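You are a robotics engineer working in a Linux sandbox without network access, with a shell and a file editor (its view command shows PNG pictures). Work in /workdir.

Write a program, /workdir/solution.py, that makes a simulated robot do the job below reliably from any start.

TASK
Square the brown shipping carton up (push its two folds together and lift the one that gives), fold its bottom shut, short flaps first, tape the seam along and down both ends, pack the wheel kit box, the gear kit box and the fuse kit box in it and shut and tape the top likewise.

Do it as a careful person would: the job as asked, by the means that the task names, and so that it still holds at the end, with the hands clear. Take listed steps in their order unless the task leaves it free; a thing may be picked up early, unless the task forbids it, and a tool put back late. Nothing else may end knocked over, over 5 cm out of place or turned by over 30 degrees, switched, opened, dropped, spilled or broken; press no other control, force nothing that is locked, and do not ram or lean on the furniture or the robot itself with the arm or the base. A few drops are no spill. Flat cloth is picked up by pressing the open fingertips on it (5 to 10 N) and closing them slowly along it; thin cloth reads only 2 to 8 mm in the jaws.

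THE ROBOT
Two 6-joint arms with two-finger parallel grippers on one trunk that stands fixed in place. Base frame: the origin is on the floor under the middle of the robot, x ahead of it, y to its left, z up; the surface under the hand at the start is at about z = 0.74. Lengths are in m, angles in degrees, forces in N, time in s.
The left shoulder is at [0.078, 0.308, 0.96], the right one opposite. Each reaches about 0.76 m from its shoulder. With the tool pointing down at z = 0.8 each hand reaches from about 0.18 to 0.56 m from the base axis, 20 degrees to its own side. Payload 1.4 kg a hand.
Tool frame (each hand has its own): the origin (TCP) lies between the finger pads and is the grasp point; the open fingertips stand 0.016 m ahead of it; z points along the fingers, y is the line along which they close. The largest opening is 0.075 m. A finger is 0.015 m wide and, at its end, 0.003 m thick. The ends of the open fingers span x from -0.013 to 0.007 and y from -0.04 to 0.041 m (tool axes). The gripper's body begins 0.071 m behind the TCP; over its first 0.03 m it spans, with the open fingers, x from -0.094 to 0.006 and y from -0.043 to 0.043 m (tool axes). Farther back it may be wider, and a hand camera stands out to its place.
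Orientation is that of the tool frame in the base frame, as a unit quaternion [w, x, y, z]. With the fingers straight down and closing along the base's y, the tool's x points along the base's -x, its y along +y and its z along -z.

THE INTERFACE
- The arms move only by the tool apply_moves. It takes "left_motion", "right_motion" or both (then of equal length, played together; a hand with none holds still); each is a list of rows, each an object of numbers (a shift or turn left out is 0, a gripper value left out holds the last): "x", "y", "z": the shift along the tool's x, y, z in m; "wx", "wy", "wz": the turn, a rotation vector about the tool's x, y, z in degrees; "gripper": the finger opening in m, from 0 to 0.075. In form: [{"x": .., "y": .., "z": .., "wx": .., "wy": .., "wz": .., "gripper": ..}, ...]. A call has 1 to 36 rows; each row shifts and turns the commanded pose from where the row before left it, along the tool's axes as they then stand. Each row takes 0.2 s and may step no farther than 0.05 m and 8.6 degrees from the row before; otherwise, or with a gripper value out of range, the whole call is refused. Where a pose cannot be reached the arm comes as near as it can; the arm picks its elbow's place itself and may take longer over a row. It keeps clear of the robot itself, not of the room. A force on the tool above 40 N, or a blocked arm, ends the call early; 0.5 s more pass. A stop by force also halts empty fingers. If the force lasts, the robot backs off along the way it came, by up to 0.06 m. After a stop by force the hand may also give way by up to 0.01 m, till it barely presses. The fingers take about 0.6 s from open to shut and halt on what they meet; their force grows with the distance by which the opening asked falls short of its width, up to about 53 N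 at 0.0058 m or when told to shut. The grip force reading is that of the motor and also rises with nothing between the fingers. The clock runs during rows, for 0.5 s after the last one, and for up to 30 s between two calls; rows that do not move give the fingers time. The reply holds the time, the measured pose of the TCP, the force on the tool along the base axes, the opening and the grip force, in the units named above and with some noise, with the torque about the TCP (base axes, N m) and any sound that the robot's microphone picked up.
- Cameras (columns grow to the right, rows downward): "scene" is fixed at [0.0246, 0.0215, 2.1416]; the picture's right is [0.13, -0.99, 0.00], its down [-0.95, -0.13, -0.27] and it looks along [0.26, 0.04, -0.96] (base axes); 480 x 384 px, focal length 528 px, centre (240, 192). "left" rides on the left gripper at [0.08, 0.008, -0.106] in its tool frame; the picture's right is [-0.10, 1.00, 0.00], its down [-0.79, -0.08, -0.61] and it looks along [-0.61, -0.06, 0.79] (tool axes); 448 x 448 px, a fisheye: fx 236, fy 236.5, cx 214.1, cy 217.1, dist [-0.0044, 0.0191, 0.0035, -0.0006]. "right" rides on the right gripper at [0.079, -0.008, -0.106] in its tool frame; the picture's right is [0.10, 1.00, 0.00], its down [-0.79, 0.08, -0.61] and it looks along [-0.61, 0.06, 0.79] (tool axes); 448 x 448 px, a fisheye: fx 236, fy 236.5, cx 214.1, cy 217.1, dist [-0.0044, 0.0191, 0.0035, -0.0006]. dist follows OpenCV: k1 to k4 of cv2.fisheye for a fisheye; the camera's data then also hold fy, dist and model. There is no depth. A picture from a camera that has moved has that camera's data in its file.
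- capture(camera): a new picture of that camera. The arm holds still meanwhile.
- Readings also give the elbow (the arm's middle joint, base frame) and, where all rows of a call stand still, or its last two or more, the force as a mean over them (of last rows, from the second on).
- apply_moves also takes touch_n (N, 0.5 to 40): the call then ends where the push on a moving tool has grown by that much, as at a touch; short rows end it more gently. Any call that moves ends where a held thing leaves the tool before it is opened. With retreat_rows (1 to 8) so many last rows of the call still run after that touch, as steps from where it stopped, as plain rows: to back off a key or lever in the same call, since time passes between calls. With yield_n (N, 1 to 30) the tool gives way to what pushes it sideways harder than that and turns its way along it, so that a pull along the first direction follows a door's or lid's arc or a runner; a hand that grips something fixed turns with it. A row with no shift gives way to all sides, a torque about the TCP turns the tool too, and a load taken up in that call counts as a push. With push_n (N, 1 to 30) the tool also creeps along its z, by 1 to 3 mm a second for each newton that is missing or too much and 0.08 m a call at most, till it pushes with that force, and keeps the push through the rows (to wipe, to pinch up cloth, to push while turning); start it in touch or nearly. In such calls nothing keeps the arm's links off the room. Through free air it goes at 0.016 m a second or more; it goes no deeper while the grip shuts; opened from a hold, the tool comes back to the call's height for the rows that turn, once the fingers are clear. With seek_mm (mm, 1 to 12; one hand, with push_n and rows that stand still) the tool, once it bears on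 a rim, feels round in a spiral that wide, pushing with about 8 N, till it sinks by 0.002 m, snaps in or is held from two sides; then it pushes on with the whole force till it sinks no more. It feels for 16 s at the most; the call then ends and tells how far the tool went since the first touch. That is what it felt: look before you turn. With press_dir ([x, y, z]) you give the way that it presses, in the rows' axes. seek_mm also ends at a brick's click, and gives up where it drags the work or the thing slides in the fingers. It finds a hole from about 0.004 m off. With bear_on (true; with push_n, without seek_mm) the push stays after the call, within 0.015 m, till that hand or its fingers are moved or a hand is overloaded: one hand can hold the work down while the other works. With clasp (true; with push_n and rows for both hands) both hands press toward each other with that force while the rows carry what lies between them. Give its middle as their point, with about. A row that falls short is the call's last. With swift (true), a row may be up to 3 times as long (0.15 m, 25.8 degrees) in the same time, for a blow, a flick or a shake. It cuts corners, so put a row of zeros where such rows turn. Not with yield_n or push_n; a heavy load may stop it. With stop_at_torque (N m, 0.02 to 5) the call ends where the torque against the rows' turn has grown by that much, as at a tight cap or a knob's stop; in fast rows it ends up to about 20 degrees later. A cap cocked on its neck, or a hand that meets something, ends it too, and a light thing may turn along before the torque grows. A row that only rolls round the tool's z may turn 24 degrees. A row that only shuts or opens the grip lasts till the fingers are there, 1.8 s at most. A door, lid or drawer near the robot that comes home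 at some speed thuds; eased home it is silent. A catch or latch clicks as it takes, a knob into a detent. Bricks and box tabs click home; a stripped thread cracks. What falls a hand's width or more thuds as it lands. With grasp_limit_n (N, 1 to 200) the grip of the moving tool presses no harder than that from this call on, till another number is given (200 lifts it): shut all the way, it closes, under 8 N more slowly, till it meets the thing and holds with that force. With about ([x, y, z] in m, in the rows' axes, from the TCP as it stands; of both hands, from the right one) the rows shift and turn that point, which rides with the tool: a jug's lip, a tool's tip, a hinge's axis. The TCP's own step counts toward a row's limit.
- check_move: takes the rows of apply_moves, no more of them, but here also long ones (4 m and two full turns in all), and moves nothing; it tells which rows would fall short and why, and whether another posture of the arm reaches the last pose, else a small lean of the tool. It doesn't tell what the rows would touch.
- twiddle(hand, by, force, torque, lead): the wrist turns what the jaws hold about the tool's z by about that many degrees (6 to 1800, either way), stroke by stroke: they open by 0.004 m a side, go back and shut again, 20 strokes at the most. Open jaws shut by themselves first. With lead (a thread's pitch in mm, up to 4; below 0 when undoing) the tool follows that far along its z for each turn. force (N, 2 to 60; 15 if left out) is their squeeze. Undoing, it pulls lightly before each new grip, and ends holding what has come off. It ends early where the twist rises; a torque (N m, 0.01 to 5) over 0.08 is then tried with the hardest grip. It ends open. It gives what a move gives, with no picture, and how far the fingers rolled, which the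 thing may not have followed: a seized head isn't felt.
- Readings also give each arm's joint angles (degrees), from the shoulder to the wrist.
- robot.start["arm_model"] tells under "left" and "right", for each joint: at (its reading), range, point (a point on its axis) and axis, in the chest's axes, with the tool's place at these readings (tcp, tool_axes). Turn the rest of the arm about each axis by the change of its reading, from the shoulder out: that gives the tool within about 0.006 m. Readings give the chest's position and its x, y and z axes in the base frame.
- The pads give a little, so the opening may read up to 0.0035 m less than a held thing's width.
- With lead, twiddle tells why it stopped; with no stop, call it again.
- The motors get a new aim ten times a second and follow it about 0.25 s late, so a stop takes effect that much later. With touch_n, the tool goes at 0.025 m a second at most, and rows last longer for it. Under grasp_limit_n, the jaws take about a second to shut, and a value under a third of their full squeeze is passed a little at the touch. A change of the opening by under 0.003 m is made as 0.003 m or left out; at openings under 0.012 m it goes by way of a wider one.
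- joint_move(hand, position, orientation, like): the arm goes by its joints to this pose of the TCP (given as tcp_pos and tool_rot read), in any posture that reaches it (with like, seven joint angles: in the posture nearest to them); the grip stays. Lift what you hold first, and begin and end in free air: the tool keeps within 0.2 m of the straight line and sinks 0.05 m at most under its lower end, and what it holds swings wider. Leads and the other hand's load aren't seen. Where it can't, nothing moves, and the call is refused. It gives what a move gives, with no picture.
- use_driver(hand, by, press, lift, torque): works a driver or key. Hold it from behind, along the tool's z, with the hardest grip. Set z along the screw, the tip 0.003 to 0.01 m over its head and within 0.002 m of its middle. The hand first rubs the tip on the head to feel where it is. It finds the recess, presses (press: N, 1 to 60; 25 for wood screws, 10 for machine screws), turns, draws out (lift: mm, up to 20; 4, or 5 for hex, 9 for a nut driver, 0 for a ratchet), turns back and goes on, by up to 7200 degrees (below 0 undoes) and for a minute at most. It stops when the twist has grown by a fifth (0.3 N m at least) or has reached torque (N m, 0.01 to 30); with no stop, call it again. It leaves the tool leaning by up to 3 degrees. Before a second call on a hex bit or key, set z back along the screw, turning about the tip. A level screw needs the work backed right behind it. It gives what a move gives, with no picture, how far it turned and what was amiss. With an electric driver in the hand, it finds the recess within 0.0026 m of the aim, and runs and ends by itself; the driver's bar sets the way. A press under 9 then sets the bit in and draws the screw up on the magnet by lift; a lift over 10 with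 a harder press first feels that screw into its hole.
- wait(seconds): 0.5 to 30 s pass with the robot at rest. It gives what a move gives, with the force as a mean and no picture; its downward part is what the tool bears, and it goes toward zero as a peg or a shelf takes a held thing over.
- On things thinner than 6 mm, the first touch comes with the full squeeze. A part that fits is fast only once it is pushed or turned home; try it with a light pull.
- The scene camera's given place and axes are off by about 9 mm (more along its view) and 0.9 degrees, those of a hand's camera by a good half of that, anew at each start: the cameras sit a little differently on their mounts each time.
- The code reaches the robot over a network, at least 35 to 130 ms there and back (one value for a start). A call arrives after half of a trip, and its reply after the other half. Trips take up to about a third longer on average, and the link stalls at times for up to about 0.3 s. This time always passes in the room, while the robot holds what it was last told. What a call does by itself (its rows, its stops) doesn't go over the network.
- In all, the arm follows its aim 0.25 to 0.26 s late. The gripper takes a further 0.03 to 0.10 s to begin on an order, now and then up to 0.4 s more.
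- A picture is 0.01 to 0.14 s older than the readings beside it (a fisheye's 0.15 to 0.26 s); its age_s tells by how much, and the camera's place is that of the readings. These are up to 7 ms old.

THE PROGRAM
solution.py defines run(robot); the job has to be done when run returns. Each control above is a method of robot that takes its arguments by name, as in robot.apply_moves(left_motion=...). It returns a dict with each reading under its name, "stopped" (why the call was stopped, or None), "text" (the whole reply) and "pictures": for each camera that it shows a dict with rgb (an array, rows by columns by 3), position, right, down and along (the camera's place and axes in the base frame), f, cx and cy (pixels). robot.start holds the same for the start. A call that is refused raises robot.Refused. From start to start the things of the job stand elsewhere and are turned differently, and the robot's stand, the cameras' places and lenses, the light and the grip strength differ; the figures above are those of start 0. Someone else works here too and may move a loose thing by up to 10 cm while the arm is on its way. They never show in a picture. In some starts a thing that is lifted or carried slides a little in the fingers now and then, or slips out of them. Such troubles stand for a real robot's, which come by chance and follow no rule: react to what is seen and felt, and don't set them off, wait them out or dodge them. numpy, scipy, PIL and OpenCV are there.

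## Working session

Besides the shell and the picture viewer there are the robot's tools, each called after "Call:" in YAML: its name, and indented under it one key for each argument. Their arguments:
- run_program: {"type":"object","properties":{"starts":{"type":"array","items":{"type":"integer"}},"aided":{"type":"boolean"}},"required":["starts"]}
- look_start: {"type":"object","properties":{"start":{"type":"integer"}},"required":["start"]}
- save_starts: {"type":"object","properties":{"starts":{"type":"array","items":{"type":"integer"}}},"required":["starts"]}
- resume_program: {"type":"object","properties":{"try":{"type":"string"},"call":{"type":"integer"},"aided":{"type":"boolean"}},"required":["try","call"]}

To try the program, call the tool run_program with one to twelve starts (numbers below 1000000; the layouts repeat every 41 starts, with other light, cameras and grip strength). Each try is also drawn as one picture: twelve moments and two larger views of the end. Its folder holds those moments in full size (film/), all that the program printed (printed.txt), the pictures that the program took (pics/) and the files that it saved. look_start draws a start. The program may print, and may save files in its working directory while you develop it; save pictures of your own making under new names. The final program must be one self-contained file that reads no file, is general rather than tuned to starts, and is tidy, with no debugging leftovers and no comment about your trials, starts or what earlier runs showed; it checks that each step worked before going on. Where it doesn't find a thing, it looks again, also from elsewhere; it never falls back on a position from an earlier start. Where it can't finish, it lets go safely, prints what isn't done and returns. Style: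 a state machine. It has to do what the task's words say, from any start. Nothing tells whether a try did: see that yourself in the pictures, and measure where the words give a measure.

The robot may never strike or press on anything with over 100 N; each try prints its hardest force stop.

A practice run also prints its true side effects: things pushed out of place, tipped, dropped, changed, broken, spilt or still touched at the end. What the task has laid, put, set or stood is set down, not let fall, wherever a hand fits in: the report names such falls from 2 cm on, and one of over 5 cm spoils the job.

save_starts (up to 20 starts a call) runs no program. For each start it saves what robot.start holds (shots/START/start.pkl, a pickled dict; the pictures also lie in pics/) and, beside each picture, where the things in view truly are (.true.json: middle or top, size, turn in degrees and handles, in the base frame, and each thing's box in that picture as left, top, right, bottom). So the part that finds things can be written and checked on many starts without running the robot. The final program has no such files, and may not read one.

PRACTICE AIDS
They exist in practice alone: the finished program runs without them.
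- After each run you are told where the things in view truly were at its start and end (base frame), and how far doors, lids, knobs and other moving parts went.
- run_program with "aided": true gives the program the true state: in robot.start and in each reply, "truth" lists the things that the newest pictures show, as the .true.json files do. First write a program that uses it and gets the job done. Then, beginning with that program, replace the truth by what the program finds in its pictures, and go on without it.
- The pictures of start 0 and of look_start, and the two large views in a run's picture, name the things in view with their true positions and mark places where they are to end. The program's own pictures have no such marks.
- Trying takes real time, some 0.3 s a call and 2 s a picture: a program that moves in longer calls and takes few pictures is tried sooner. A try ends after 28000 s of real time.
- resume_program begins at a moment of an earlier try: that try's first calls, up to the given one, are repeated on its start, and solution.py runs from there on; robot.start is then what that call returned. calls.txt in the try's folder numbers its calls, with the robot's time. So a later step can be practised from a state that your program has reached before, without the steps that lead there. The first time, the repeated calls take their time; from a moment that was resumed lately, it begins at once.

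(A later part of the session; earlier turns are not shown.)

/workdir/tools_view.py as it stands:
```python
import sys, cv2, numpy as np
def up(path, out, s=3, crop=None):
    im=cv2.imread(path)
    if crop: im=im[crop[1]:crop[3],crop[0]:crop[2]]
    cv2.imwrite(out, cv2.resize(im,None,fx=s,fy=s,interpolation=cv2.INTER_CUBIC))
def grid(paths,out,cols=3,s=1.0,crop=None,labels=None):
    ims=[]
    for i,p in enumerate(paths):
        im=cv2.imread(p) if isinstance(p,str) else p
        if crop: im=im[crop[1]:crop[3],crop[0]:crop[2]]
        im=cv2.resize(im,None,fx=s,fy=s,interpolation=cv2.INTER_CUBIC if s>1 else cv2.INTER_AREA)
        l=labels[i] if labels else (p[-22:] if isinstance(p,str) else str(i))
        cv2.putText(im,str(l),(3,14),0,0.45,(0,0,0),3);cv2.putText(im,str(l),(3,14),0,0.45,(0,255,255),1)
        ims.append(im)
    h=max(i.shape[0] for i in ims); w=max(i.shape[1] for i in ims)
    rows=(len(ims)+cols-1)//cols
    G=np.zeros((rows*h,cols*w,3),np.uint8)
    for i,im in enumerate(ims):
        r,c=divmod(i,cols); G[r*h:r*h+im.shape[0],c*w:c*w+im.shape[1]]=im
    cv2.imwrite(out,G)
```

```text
truly, at the start (base frame, m): brown shipping carton middle [0.488, -0.156, 0.742], turned -80.0 degrees; wheel kit box middle [0.475, 0.185, 0.765], turned -90.0 degrees; brown shipping carton inside top [0.444, -0.163, 0.818], turned -80.0 degrees; gear kit box middle [0.567, 0.185, 0.768], turned -90.0 degrees; fuse kit box middle [0.387, 0.185, 0.762], turned -90.0 degrees; oak board middle [0.4, 0.44, 0.865], turned -90.0 degrees; brown shipping carton left bottom flap middle [0.398, -0.136, 0.748], turned to 0.0 degrees (shut 90.0, open 0.0); brown shipping carton front bottom flap middle [0.4, -0.171, 0.742], turned to 0.0 degrees (shut 90.0, open 0.0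); battery lead middle [0.494, 0.623, 0.854], turned -90.0 degrees; sanding block middle [0.56, 0.4, 0.865], turned -90.0 degrees; brown shipping carton left wall middle [0.481, -0.121, 0.748], turned to 2.0 degrees (shut 90.0, open 0.0); brown shipping carton back bottom flap middle [0.427, -0.319, 0.751], turned to 0.0 degrees (shut 90.0, open 0.0); battery lead middle [0.53, 0.623, 0.854], turned -90.0 degrees; brown shipping carton back wall middle [0.514, -0.303, 0.751], turned to 178.0 degrees (shut 90.0, open 0.0); brown shipping carton left top flap middle [0.565, -0.106, 0.748], turned to 0.0 degrees (shut 90.0, open 0.0); brown shipping carton front top flap middle [0.575, -0.14, 0.742], turned to 0.0 degrees (shut 90.0, open 0.0)
truly, at the end (base frame, m): brown shipping carton middle [0.511, -0.083, 0.792], turned -48.0 degrees; brown shipping carton left top flap middle [0.405, -0.08, 0.839], turned to 90.0 degrees (shut 90.0, open 0.0); brown shipping carton back top flap middle [0.426, -0.162, 0.843], turned to 90.3 degrees (shut 90.0, open 0.0); brown shipping carton front top flap middle [0.482, -0.108, 0.843], turned to 90.3 degrees (shut 90.0, open 0.0); brown shipping carton left wall middle [0.379, -0.052, 0.792], turned to 89.3 degrees (shut 90.0, open 0.0); brown shipping carton right top flap middle [0.503, -0.19, 0.839], turned to 90.0 degrees (shut 90.0, open 0.0); brown shipping carton back wall middle [0.398, -0.187, 0.792], turned to 90.7 degrees (shut 90.0, open 0.0); brown shipping carton right wall middle [0.529, -0.218, 0.792], turned to 89.3 degrees (shut 90.0, open 0.0); order board middle [0.475, 0.185, 0.744], turned -90.0 degrees; carton leaflet middle [0.736, -0.014, 0.873], turned -89.0 degrees
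truly, parts that move: brown shipping carton left bottom flap turns from 90 (shut) to 0 (open) degrees: 0 at the start, 0 to 162.5 on the way, 89.7 at the end; brown shipping carton front bottom flap turns from 90 (shut) to 0 (open) degrees: 0 at the start, -1.2 to 90.5 on the way, 90 at the end; brown shipping carton left wall turns from 90 (shut) to 0 (open) degrees: 2 at the start, 2 to 135 on the way, 89.3 at the end; brown shipping carton back bottom flap turns from 90 (shut) to 0 (open) degrees: 0 at the start, -6.5 to 90.5 on the way, 90 at the end; brown shipping carton back wall turns from 90 (shut) to 0 (open) degrees: 178 at the start, 45 to 178 on the way, 90.7 at the end; brown shipping carton left top flap turns from 90 (shut) to 0 (open) degrees: 0 at the start, 0 to 146.3 on the way, 90 at the end; brown shipping carton front top flap turns from 90 (shut) to 0 (open) degrees: 0 at the start, -0.9 to 90.3 on the way, 90.3 at the end; brown shipping carton back top flap turns from 90 (shut) to 0 (open) degrees: 0 at the start, -3.1 to 90.3 on the way, 90.3 at the end

start 154: the program ran to its end; ended at 1161 s after 490 calls; force stops 0; side effects: none; picture: runs/076_start154/film.png
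truly, at the start (base frame, m): brown shipping carton middle [0.461, -0.184, 0.742], turned -75.0 degrees; wheel kit box middle [0.425, 0.185, 0.765], turned -90.0 degrees; brown shipping carton inside top [0.418, -0.195, 0.818], turned -75.0 degrees; gear kit box middle [0.517, 0.185, 0.768], turned -90.0 degrees; fuse kit box middle [0.337, 0.185, 0.762], turned -90.0 degrees; brown shipping carton back bottom flap middle [0.414, -0.352, 0.751], turned to 0.0 degrees (shut 90.0, open 0.0); brown shipping carton front bottom flap middle [0.375, -0.207, 0.742], turned to 0.0 degrees (shut 90.0, open 0.0); brown shipping carton left bottom flap middle [0.37, -0.172, 0.748], turned to 0.0 degrees (shut 90.0, open 0.0); order board middle [0.425, 0.185, 0.744], turned -90.0 degrees; brown shipping carton back wall middle [0.5, -0.328, 0.751], turned to 178.0 degrees (shut 90.0, open 0.0); brown shipping carton left wall middle [0.452, -0.15, 0.748], turned to 2.0 degrees (shut 90.0, open 0.0); oak board middle [0.35, 0.44, 0.865], turned -90.0 degrees; brown shipping carton back top flap middle [0.585, -0.305, 0.751], turned to 0.0 degrees (shut 90.0, open 0.0); red tape gun middle [0.429, -0.562, 0.769], turned 7.0 degrees; brown shipping carton front top flap middle [0.547, -0.161, 0.742], turned to 0.0 degrees (shut 90.0, open 0.0); brown shipping carton left top flap middle [0.534, -0.128, 0.748], turned to 0.0 degrees (shut 90.0, open 0.0)
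truly, at the end (base frame, m): brown shipping carton middle [0.499, -0.084, 0.792], turned -47.0 degrees; brown shipping carton left top flap middle [0.394, -0.083, 0.839], turned to 90.0 degrees (shut 90.0, open 0.0); brown shipping carton back top flap middle [0.417, -0.164, 0.843], turned to 90.3 degrees (shut 90.0, open 0.0); brown shipping carton front top flap middle [0.472, -0.11, 0.843], turned to 90.3 degrees (shut 90.0, open 0.0); brown shipping carton left wall middle [0.367, -0.056, 0.792], turned to 89.2 degrees (shut 90.0, open 0.0); brown shipping carton right top flap middle [0.494, -0.191, 0.839], turned to 90.0 degrees (shut 90.0, open 0.0); brown shipping carton back wall middle [0.389, -0.191, 0.792], turned to 90.8 degrees (shut 90.0, open 0.0); brown shipping carton right wall middle [0.521, -0.219, 0.792], turned to 89.2 degrees (shut 90.0, open 0.0); order board middle [0.425, 0.185, 0.744], turned -90.0 degrees; carton leaflet middle [0.696, 0.017, 0.873], turned -92.0 degrees
truly, parts that move: brown shipping carton back bottom flap turns from 90 (shut) to 0 (open) degrees: 0 at the start, -4 to 90.5 on the way, 90 at the end; brown shipping carton front bottom flap turns from 90 (shut) to 0 (open) degrees: 0 at the start, -0.2 to 90.5 on the way, 90 at the end; brown shipping carton left bottom flap turns from 90 (shut) to 0 (open) degrees: 0 at the start, 0 to 162.8 on the way, 89.7 at the end; brown shipping carton back wall turns from 90 (shut) to 0 (open) degrees: 178 at the start, 45 to 178 on the way, 90.8 at the end; brown shipping carton left wall turns from 90 (shut) to 0 (open) degrees: 2 at the start, 2 to 135 on the way, 89.2 at the end; brown shipping carton back top flap turns from 90 (shut) to 0 (open) degrees: 0 at the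 start, -2.2 to 90.3 on the way, 90.3 at the end; brown shipping carton front top flap turns from 90 (shut) to 0 (open) degrees: 0 at the start, -1 to 90.3 on the way, 90.3 at the end; brown shipping carton left top flap turns from 90 (shut) to 0 (open) degrees: 0 at the start, 0 to 146.3 on the way, 90 at the end

start 157: the program ran to its end; ended at 1282 s after 569 calls; force stops 0; side effects: none; picture: runs/076_start157/film.png
truly, at the start (base frame, m): brown shipping carton middle [0.484, -0.206, 0.742], turned -67.0 degrees; wheel kit box middle [0.525, 0.135, 0.765], turned -90.0 degrees; brown shipping carton inside top [0.443, -0.224, 0.818], turned -67.0 degrees; gear kit box middle [0.617, 0.135, 0.768], turned -90.0 degrees; fuse kit box middle [0.437, 0.135, 0.762], turned -90.0 degrees; oak board middle [0.45, 0.39, 0.865], turned -90.0 degrees; brown shipping carton left bottom flap middle [0.392, -0.208, 0.748], turned to 0.0 degrees (shut 90.0, open 0.0); brown shipping carton front bottom flap middle [0.403, -0.242, 0.742], turned to 0.0 degrees (shut 90.0, open 0.0); brown shipping carton left wall middle [0.47, -0.174, 0.748], turned to 2.0 degrees (shut 90.0, open 0.0); brown shipping carton back bottom flap middle [0.462, -0.379, 0.751], turned to 0.0 degrees (shut 90.0, open 0.0); brown shipping carton left top flap middle [0.548, -0.14, 0.748], turned to 0.0 degrees (shut 90.0, open 0.0); battery lead middle [0.544, 0.573, 0.854], turned -90.0 degrees; brown shipping carton front top flap middle [0.566, -0.171, 0.742], turned to 0.0 degrees (shut 90.0, open 0.0); brown shipping carton back wall middle [0.544, -0.344, 0.751], turned to 178.0 degrees (shut 90.0, open 0.0); sanding block middle [0.61, 0.35, 0.865],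 turned -90.0 degrees; battery lead middle [0.58, 0.573, 0.854], turned -90.0 degrees
truly, at the end (base frame, m): brown shipping carton middle [0.509, -0.095, 0.792], turned -49.0 degrees; brown shipping carton left top flap middle [0.404, -0.09, 0.839], turned to 90.0 degrees (shut 90.0, open 0.0); brown shipping carton back top flap middle [0.423, -0.172, 0.843], turned to 90.3 degrees (shut 90.0, open 0.0); brown shipping carton front top flap middle [0.48, -0.12, 0.843], turned to 90.3 degrees (shut 90.0, open 0.0); brown shipping carton left wall middle [0.378, -0.061, 0.792], turned to 89.2 degrees (shut 90.0, open 0.0); brown shipping carton right top flap middle [0.499, -0.202, 0.839], turned to 90.0 degrees (shut 90.0, open 0.0); brown shipping carton back wall middle [0.394, -0.197, 0.792], turned to 90.8 degrees (shut 90.0, open 0.0); brown shipping carton right wall middle [0.524, -0.231, 0.792], turned to 89.2 degrees (shut 90.0, open 0.0); order board middle [0.525, 0.135, 0.744], turned -90.0 degrees
truly, parts that move: brown shipping carton left bottom flap turns from 90 (shut) to 0 (open) degrees: 0 at the start, 0 to 162.6 on the way, 89.7 at the end; brown shipping carton front bottom flap turns from 90 (shut) to 0 (open) degrees: 0 at the start, -0.2 to 90.6 on the way, 90 at the end; brown shipping carton left wall turns from 90 (shut) to 0 (open) degrees: 2 at the start, 2 to 135 on the way, 89.2 at the end; brown shipping carton back bottom flap turns from 90 (shut) to 0 (open) degrees: 0 at the start, -4.8 to 90.5 on the way, 90 at the end; brown shipping carton left top flap turns from 90 (shut) to 0 (open) degrees: 0 at the start, 0 to 146.2 on the way, 90 at the end; brown shipping carton front top flap turns from 90 (shut) to 0 (open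) degrees: 0 at the start, -0.3 to 90.3 on the way, 90.3 at the end; brown shipping carton back wall turns from 90 (shut) to 0 (open) degrees: 178 at the start, 45 to 178 on the way, 90.8 at the end; brown shipping carton back top flap turns from 90 (shut) to 0 (open) degrees: 0 at the start, -2 to 90.3 on the way, 90.3 at the end
tape: stopped in row 8 (right hand): the held thing left the tool; the commanded pose is now the measured one
pack: stopped in row 8 (left hand): the held thing left the tool; the commanded pose is now the measured one
tape: stopped in row 8 (right hand): the held thing left the tool; the commanded pose is now the measured one
```

```bash
cd /workdir; ls; cat src/f_job.py
```

```text
build.sh
camlib.py
check.py
core.py
cr.py
data.py
dev.py
dev2.py
dry.py
dry2.py
e1.py
ed.py
ends.sh
exp
finals
geo.py
geo2.py
geo3.py
gl.sh
insp.py
kin.py
last.sh
lg.sh
lg2.sh
lib.py
lib0.py
lib1.py
mk.sh
old
pics
pt
runs
shots
show.py
sm.sh
solution.py
src
start0
starts.py
sum.sh
t_anchor.py
t_ba.py
t_brace.py
t_cal.py
t_cal2.py
t_camerr.py
t_car.py
t_clasp.py
t_design.py
t_edge.py
t_find.py
t_fit.py
t_gauge.py
t_gun.py
t_gunfit.py
t_hand.py
t_hand2.py
t_hist.py
t_hov.py
t_in.py
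t_kit.py
t_lag.py
t_scan.py
t_see.py
t_self.py
t_shift.py
t_stance.py
t_stand.py
t_stand2.py
t_stiff.py
t_sur.py
t_table.py
t_tape.py
t_tape2.py
t_tape3.py
t_tape4.py
t_tape5.py
t_z.py
tools_view.py
v
vp.sh


# ---------------------------------------------------------------- the job

SURVEY = {
    'left': [(16, 41, 49, 66, 58, 82), (22, 16, 136, -15, 45, 77), (-8, 2, 117, 65, 48, 97), (64, 1, 98, 78, 142, 82),
             (69, -29, 108, 72, 130, 59), (47, 14, 123, 21, 131, -51), (41, 29, 93, 69, 91, -89), (-8, 23, 77, 69, 45, -59)],
    'right': [(-31, 0, 146, 9, 54, 84), (39, -23, 120, 71, 141, 40), (-23, 44, 73, 77, 58, 46), (-6, 43, 40, 79, 115, 37),
              (13, 30, 88, 79, 127, -56), (30, 4, 115, 58, 128, -90), (9, 17, 76, 75, 59, -69), (-25, 24, 80, 65, 70, -67)]}
BERTHS = [(0.033, -0.03, 10, 0.022, -3), (-0.033, 0.0, -5, 0.0, 0), (0.033, 0.058, 9, -0.023, 18)]
SIGHT = unit([-0.2, 0, 1])
STANCES = [{'left': (-20, 24), 'right': (20, 24)}, {'left': (10, 33), 'right': (50, 33)}]
LIMITS = dict(survey=3, look=120, decide=200, lay=12, open=8, square=4, tumble=9, fold_short=16, fold_long=16, tape=10,
              inspect=6, put_back=8, pack=24, recover=12)


class Job:
    """The state machine. Each state is a method that returns the next one; `decide` picks it by what was last seen."""

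    def __init__(self, robot):
        self.rig, self.tries = Rig(robot), collections.Counter()
        self.carton, self.gun, self.kits = Carton(), Gun(), kits()
        self.before, self.mat, self.gun_home, self.taped, self.packed = None, None, None, 0, 0

    def run(self):
        state = self.survey
        while state and self.tries[state.__name__] < LIMITS[state.__name__]:
            self.tries[state.__name__] += 1
            try:
                state = state()
            except Trouble as trouble:
                print('%s: %s' % (state.__name__, trouble))
                state = self.recover
        if state:
            self.give_up()

    # ------------------------------------------------------------ seeing

    def viewpoint(self, hand, target, turn, pitch, distance):
        """The tool's pose whose camera shows the target, as nearly at that turn, pitch and distance as the arm can."""
        camera, pitches = self.rig.arms[hand].mount.p, sorted(range(0, 61, 3), key=lambda other: abs(other - pitch))
        for share, farther, pitch in itertools.product((1, 0.7, 0.4, 0), (1, 0.85, 1.2), pitches):
            R = down(azimuth(target - shoulder(hand)) + share * turn, pitch)
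            goal = Pose(target - R @ (camera + farther * distance * SIGHT), R)
            if reachable({hand: goal}, margin=5):
                return goal
        raise Trouble('the %s hand cannot look at %s' % (hand, np.round(target, 2)))

    def views_of(self, target, stance, distance=0.42):
        self.rig.move({hand: self.viewpoint(hand, target, *stance[hand], distance) for hand in stance},
                      grip=dict.fromkeys(stance, 0.075), rest=SETTLE, **TRAVEL)
        views = [self.rig.view(hand) for hand in stance]
        if len(stance) == 2:
            self.rig.regain()
        return views

    def survey(self):
        """Look around with both hands, calibrate the arms by the pictures and find the things in them."""
        rig, views, roll = self.rig, [], 8 * (self.tries['survey'] - 1) * np.eye(6)[5]
        for pair in zip(*SURVEY.values()):
            rig.move({hand: forward(hand, q + roll) for hand, q in zip(HANDS, pair)}, rest=SETTLE, **TRAVEL)
            views += [rig.view(hand) for hand in HANDS]
        errors, share = calibrate(views, {hand: arm.mount for hand, arm in rig.arms.items()})
        for hand, arm in rig.arms.items():
            arm.errors = errors[hand]
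        for view in views:
            view.pose = camera_pose(view.hand, view.q, rig.arms[view.hand].mount, errors[view.hand])
        self.carton, self.gun, *anchors = (thing.found(views) for thing in (self.carton, self.gun, *self.kits))
        rows = [[kit.but(pose=anchor.pose).moved(kit.seat - anchor.seat).snapped(views, 0.016, 6) for kit in self.kits]
                for anchor in anchors]
        self.kits = max(rows, key=lambda row: sum(kit.fit for kit in row))
        if share < 0.3 or min(self.carton.fit, self.gun.fit, np.mean([kit.fit for kit in self.kits])) < Thing.sure / 2:
            return self.survey
        self.mat = np.median([kit.pose.p - kit.seat for kit in self.kits], 0)
        return self.look

    def look(self):
        """Find the carton: as the last step was to leave it, or as it was before that step."""
        views, aim = [], self.carton
        for stance in STANCES:
            views += self.views_of(aim.pose.p, stance)
            seen = self.carton.refined(views)
            if seen.fit < 1.25 * seen.sure:
                seen = best([seen] + [guess.refined(views, 60) for guess in (self.carton, self.before) if guess])
            if seen.fit < seen.sure:
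                seen = best([seen] + [self.carton.moved(side * 0.2 * Y).refined(views, 30) for side in (1, -1)])
            if seen.fit > 1.25 * seen.sure and seen.near(aim, 0.05, 180):
                break
            aim = seen if seen.fit > seen.sure else aim
        if seen.fit < seen.sure:
            raise Trouble('the carton is not to be seen')
        self.carton = self.before = seen.folded(90, slice(self.taped)).rested()
        return self.decide

    def find(self, hand, thing):
        """Look for a kit box or the gun where it should be, then around there and from elsewhere."""
        views, target, thing = [], thing.pose.p, thing.but(screens=self.carton.pose.at(self.carton.panels()))
        for stance, distance in (((0, 8), 0.32), ((25, 25), 0.4), ((-25, 35), 0.42)):
            views += self.views_of(target, {hand: stance}, distance)
            seen = thing.refined(views)
            if seen.fit < 1.5 * seen.sure:
                seen = best([seen, self.settled(thing.found(views)).checked(views)])
            if seen.fit > seen.sure:
                return seen
        raise Trouble('the %s is not to be seen' % thing.name)

    def settled(self, thing):
        """The thing at the height of what it stands on."""
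        if not isinstance(thing, Kit):
            return thing
        padded = self.carton.holds(thing) or (np.abs(thing.pose.p - self.mat)[:2] < (0.14, 0.075)).all()
        return thing.moved((TABLE + 0.008 * padded - thing.pose.p[2]) * Z)

    # ------------------------------------------------------------ deciding

    def place(self, step):
        """Where the carton, a kit or the gun is to be for a step: within reach, and clear of the other things."""
        x, y, _ = self.mat
        near, left, right = max(x - 0.1, 0.39), min(y - 0.22, -0.05), max(y - 0.44, self.gun.pose.p[1] + 0.26, -0.28)
        return np.array({'spin': (x - 0.07, y - 0.35), 'square': (max(x - 0.125, 0.39), y - 0.395),
                         'tumble': (max(x - 0.08, 0.39), left), 'fold': (near, left),
                         'tape': (max(near, 0.44), min(y - 0.225, -0.145)), 'pack': (near, right),
                         'stage': (max(x - 0.155, 0.31), self.carton.pose.p[1] + (0.23, 0.235, 0.28)[self.packed % 3]),
                         'gun': (max(x - 0.07, 0.42), y - 0.64)}[step])

    def astray(self, step, yaw, distance=0.02, turn=5):
        return (np.linalg.norm(self.carton.pose.p[:2] - self.place(step)) > distance
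                or abs(wrap(self.carton.yaw - yaw, 360 if self.carton.spread < 10 else 180)) > turn)

    def decide(self):
        carton = self.carton
        if self.rig.cut():
            return self.inspect
        if carton.spread < 10:
            return self.lay if self.astray('square', 90) else self.open
        if carton.turns == 0 and abs(carton.spread - 90) > 5:
            return self.square
        if self.gun_home and (self.taped == 2 or carton.turns != (1, 3)[self.taped]):
            return self.put_back
        if self.taped == 2:
            return None
        if carton.turns != (1, 3)[self.taped]:
            return self.tumble
        if self.taped and self.packed < 3:
            return self.pack
        return self.fold_short if min(carton.bends(Y, -Y)) < 70 and max(carton.bends(X, -X)) < 30 else self.fold_long

    # ------------------------------------------------------------ the steps

    def lay(self):
        turn = wrap(90 - self.carton.yaw)
        self.carton = slide(self.rig, self.carton, self.place('spin' if abs(turn) > 40 else 'square'), np.clip(turn, -40, 40))
        return self.look

    def open(self):
        self.carton = prise(self.rig, self.carton, min(24 + self.tries['open'], 27))
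        return self.look

    def square(self):
        self.carton = square(self.rig, self.carton, 135, 6 * self.tries['square'])
        return self.look

    def tumble(self):
        if self.carton.turns == 1 and self.astray('fold', 90, 0.06, 12):
            self.carton = shift(self.rig, self.carton, self.place('fold'), 90)
        else:
            self.carton = tumble(self.rig, self.carton, self.place('tumble'))
        return self.look

    def fold_short(self):
        fresh = [side for side in (-Y, Y) if self.carton.bends(side)[0] < 35]
        if self.astray('fold', 90, 0.04, 10):
            self.carton = shift(self.rig, self.carton, self.place('fold'), 90)
        elif fresh:
            self.carton = crease(self.rig, self.carton, fresh[0], 0.5)
        else:
            self.carton = overfold(self.rig, self.carton, 8)
        return self.look

    def fold_long(self):
        fresh = [side for side in (-X, X) if self.carton.bends(side)[0] < 38]
        if self.astray('tape', 128, 0.02, 4.5):
            self.carton = shift(self.rig, self.carton, self.place('tape'), 127)
        elif fresh:
            self.carton = crease(self.rig, self.carton, fresh[0], 4)
        else:
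            return self.tape
        return self.look

    def find_gun(self):
        seen = self.find('right', self.gun)
        self.gun = seen.but(on_edge=False)
        if seen.on_edge:
            self.gun = topple(self.rig, self.gun)
            raise Trouble('the tape gun stood on its edge')

    def take_gun(self, grasp):
        self.gun = take(self.rig, 'right', self.gun, grasp)
        self.gun_home = self.gun_home or self.gun

    def move_gun(self, after):
        grasp = turning_grasp(self.gun, after)
        self.take_gun(grasp)
        self.rig.move(*({'right': carried(at, grasp, 0.012)} for at in (self.gun, after)), step=0.015, turn=4)
        self.gun = put(self.rig, after, 0.058)

    def tape(self):
        """Lay the gun ready if need be, hold the long flaps shut with the left hand and tape with the right one."""
        rig, wall = self.rig, self.mat[1] - 0.885
        self.carton = hold_shut(rig, self.carton)
        self.find_gun()
        if not handy(self.gun, wall, 3):
            self.move_gun(handy_place(self.gun, self.place('gun'), wall))
            self.find_gun()
        self.take_gun(TAPING_GRASP)
        low, high = carried(self.gun, TAPING_GRASP, 0.07), eased('right', carried(self.gun.moved(0.03 * Y), TAPING_GRASP, 0.2))
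        rig.move({'right': low}, {'right': high}, step=0.02)
        tape(rig, self.carton)
        rig.move({'right': high}, arc=True, step=0.04, turn=6)
        rig.move({'right': low}, step=0.02)
        put(rig, self.gun, 0.058)
        return self.inspect

    def inspect(self):
        """The seam counts as taped if it stays shut and the tape shows all along it and down both ends."""
        self.carton = self.carton.sealed(self.taped + 1)
        self.look()
        views = (self.views_of(self.carton.site.at((0, 0.06, 0.05)), {'left': (0, 33)}, 0.36)
                 + self.views_of(self.carton.site.at((0, -0.112, 0.03)), {'right': (75, 20)}, 0.3))
        shut, bare = min(self.carton.bends(X, -X)) > 70, self.carton.bare_spots(views)
        if shut and (not bare or self.tries['inspect'] >= 3):
            if bare:
                print('Not done: covering all of the %s seam and its ends with tape' % ('bottom', 'top')[self.taped])
            self.taped, self.tries['inspect'] = self.taped + 1, 0
        self.carton = self.carton.sealed(self.taped)
        self.rig.heard.clear()
        return self.decide

    def put_back(self):
        self.find_gun()
        if self.gun.near(self.gun_home, 0.02, 10):
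            self.gun_home = None
            return self.look
        self.move_gun(self.gun_home)
        return self.put_back

    def pack(self):
        """Bring the next kit box a step nearer to its berth. One that was lost over the carton may lie in it unseen."""
        if self.astray('pack', 90, 0.03, 8):
            self.carton = shift(self.rig, self.carton, self.place('pack'), 90)
            return self.look
        kit, berth = self.kits[self.packed], BERTHS[self.packed]

        def in_reach():
            return self.carton.holds(kit) or (kit.pose.p[1] > self.place('stage')[1] - 0.016 and
                                              reachable({'right': carried(kit.headed(90), grasp_of(kit, *berth[3:]), 0.015)}))

        hand = 'right' if in_reach() else 'left'
        self.rig.move({other: PARK[other] for other in HANDS if other != hand}, **TRAVEL)
        try:
            kit = self.find(hand, kit)
        except Trouble:
            if not self.carton.holds(kit):
                raise
        self.kits[self.packed] = kit
        if not self.carton.holds(kit):
            if in_reach() != (hand == 'right'):
                return self.pack
            if hand == 'left':
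                self.kits[self.packed] = hand_over(self.rig, kit, self.carton, self.place('stage'))
                return self.pack
            kit = self.kits[self.packed] = stow(self.rig, kit, self.carton, berth)
        self.look()
        self.packed += self.carton.holds(kit)
        return self.decide

    # ------------------------------------------------------------ when something goes wrong

    def recover(self):
        """Draw the hands back. What one of them still holds goes back; what it has lost is sought below it."""
        rig = self.rig
        if rig.held and rig.empty():
            (hand, thing, grasp), rig.held = rig.held, None
            lost = self.settled(thing.moved(((rig.pose(hand) @ grasp.inverse()).p - thing.pose.p) * [1, 1, 0]))
            if isinstance(thing, Kit):
                self.kits[self.packed] = lost
            else:
                self.gun = lost
        withdraw(rig)
        if rig.held:
            hand, thing, grasp = rig.held
            rig.move(raised({hand: rig.goal(hand)}, max(1.0 - rig.goal(hand).p[2], 0)))
            rig.move({hand: eased(hand, carried(thing, grasp, 0.2))}, arc=True, step=0.04, turn=6)
            put(rig, thing)
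        return self.survey if self.mat is None else self.look

    def give_up(self):
        with contextlib.suppress(Trouble):
            self.recover()
        with contextlib.suppress(Trouble):
            if self.rig.held:
                let_go(self.rig)
            withdraw(self.rig)
        steps = ['squaring the carton up', 'shutting and taping its bottom', *('packing the ' + kit.name for kit in self.kits),
                 'shutting and taping its top']
        done = (self.carton.turns > 0) + self.taped + self.packed
        print('Not done: ' + ', '.join(steps[done:] + ['putting the tape gun back'] * bool(self.gun_home)))


def run(robot):
    Job(robot).run()
```

```bash
cd /workdir; export OMP_NUM_THREADS=1; cat check.py; ls -d */ | head -30; ls tries 2>/dev/null | tail -5
```

```text
"""check.py RUN: the two inspection pictures of every inspection of unaided runs"""
import sys,glob,cv2,numpy as np
from tools_view import grid
out=[];lab=[]
for d in sorted(glob.glob('runs/%s*'%sys.argv[1])):
    P=[p for p in sorted(glob.glob(d+'/pics/*.png'),key=lambda p:int(p.split('/')[-1].split('_')[0])) if not p.split('/')[-1].startswith('000')]
    C=[l.split()[-1] for l in open(d+'/calls.txt')]; idx=[i for i,c in enumerate(C) if c=='capture']; assert len(idx)==len(P),(d,len(idx),len(P))
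    for k in range(2,len(P)-1):
        if 'left' in P[k] and 'right' in P[k+1] and idx[k+1]-idx[k]==2 and idx[k-1]-idx[k-2]==1:
            a,b=(cv2.imread(p)[c[0]:c[1],c[2]:c[3]][::-1,::-1] for p,c in zip(P[k:k+2],((15,185,135,325),(15,185,135,325))))
            out.append(np.hstack([a,b])); lab.append('%s #%d'%(d.split('start')[1],idx[k]))
grid(out,'v/a.png',4,s=float(sys.argv[2]) if len(sys.argv)>2 else 1.0,labels=lab)
exp/
finals/
old/
pics/
pt/
runs/
shots/
src/
start0/
v/
```

```bash
cd /workdir; export OMP_NUM_THREADS=1; ls runs | grep ^076; python3 check.py 076; d=$(ls -d runs/076*start150); ls $d; cat $d/printed.txt; tail -150 $d/calls.txt | awk '{printf "%s ", $0; if(NR%4==0)print ""}'
```

```text
076_start123
076_start126
076_start138
076_start141
076_start145
076_start147
076_start149
076_start150
076_start152
076_start153
076_start154
076_start157
calls.txt
film
film.png
pics
printed.txt
solution.py
Not done: packing the wheel kit box, packing the gear kit box, packing the fuse kit box, shutting and taping its top
430 856.3 s apply_moves 431 858.1 s apply_moves 432 859.3 s apply_moves 433 860.0 s apply_moves 
434 861.6 s apply_moves 435 862.6 s apply_moves 436 863.8 s apply_moves 437 865.4 s apply_moves 
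438 866.1 s apply_moves 439 868.9 s apply_moves 440 869.0 s capture 441 871.6 s apply_moves 
442 873.8 s apply_moves 443 873.8 s capture 444 876.6 s apply_moves 445 878.5 s apply_moves 
446 879.7 s apply_moves 447 880.5 s apply_moves 448 882.1 s apply_moves 449 883.0 s apply_moves 
450 884.2 s apply_moves 451 885.8 s apply_moves 452 886.6 s apply_moves 453 889.6 s apply_moves 
454 889.6 s capture 455 892.4 s apply_moves 456 894.5 s apply_moves 457 894.6 s capture 
458 897.3 s apply_moves 459 899.1 s apply_moves 460 900.3 s apply_moves 461 901.1 s apply_moves 
462 902.6 s apply_moves 463 903.6 s apply_moves 464 904.8 s apply_moves 465 906.4 s apply_moves 
466 907.1 s apply_moves 467 909.9 s apply_moves 468 910.0 s capture 469 912.8 s apply_moves 
470 914.9 s apply_moves 471 915.0 s capture 472 917.7 s apply_moves 473 919.5 s apply_moves 
474 920.7 s apply_moves 475 921.5 s apply_moves 476 923.0 s apply_moves 477 924.0 s apply_moves 
478 925.2 s apply_moves 479 926.8 s apply_moves 480 927.5 s apply_moves 481 930.5 s apply_moves 
482 930.6 s capture 483 933.3 s apply_moves 484 935.5 s apply_moves 485 935.5 s capture 
486 938.2 s apply_moves 487 940.0 s apply_moves 488 941.2 s apply_moves 489 942.0 s apply_moves 
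490 943.5 s apply_moves 491 944.5 s apply_moves 492 945.7 s apply_moves 493 947.3 s apply_moves 
494 948.0 s apply_moves 495 951.0 s apply_moves 496 951.1 s capture 497 953.8 s apply_moves 
498 956.0 s apply_moves 499 956.1 s capture 500 958.8 s apply_moves 501 960.6 s apply_moves 
502 961.7 s apply_moves 503 962.5 s apply_moves 504 964.1 s apply_moves 505 965.1 s apply_moves 
506 966.2 s apply_moves 507 967.8 s apply_moves 508 968.6 s apply_moves 509 971.6 s apply_moves 
510 971.6 s capture 511 974.2 s apply_moves 512 976.4 s apply_moves 513 976.5 s capture 
514 979.3 s apply_moves 515 981.1 s apply_moves 516 982.3 s apply_moves 517 983.0 s apply_moves 
518 984.6 s apply_moves 519 985.6 s apply_moves 520 986.8 s apply_moves 521 988.4 s apply_moves 
522 989.1 s apply_moves 523 991.9 s apply_moves 524 992.0 s capture 525 994.6 s apply_moves 
526 996.8 s apply_moves 527 996.9 s capture 528 999.6 s apply_moves 529 1001.4 s apply_moves 
530 1002.6 s apply_moves 531 1003.3 s apply_moves 532 1004.9 s apply_moves 533 1005.9 s apply_moves 
534 1007.1 s apply_moves 535 1008.7 s apply_moves 536 1009.4 s apply_moves 537 1012.4 s apply_moves 
538 1012.5 s capture 539 1015.1 s apply_moves 540 1017.3 s apply_moves 541 1017.4 s capture 
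542 1020.0 s apply_moves 543 1021.8 s apply_moves 544 1023.0 s apply_moves 545 1023.8 s apply_moves 
546 1025.3 s apply_moves 547 1026.3 s apply_moves 548 1027.5 s apply_moves 549 1029.1 s apply_moves 
550 1029.9 s apply_moves 551 1032.6 s apply_moves 552 1032.7 s capture 553 1035.3 s apply_moves 
554 1037.5 s apply_moves 555 1037.5 s capture 556 1040.1 s apply_moves 557 1042.1 s apply_moves 
558 1043.3 s apply_moves 559 1044.1 s apply_moves 560 1045.7 s apply_moves 561 1046.6 s apply_moves 
562 1047.8 s apply_moves 563 1049.4 s apply_moves 564 1050.2 s apply_moves 565 1053.1 s apply_moves 
566 1053.2 s capture 567 1055.8 s apply_moves 568 1058.0 s apply_moves 569 1058.1 s capture 
570 1060.8 s apply_moves 571 1062.6 s apply_moves 572 1063.8 s apply_moves 573 1064.5 s apply_moves 
574 1066.1 s apply_moves 575 1067.1 s apply_moves 576 1068.2 s apply_moves 577 1069.8 s apply_moves 
578 1071.4 s apply_moves 579 1072.8 s apply_moves 
```

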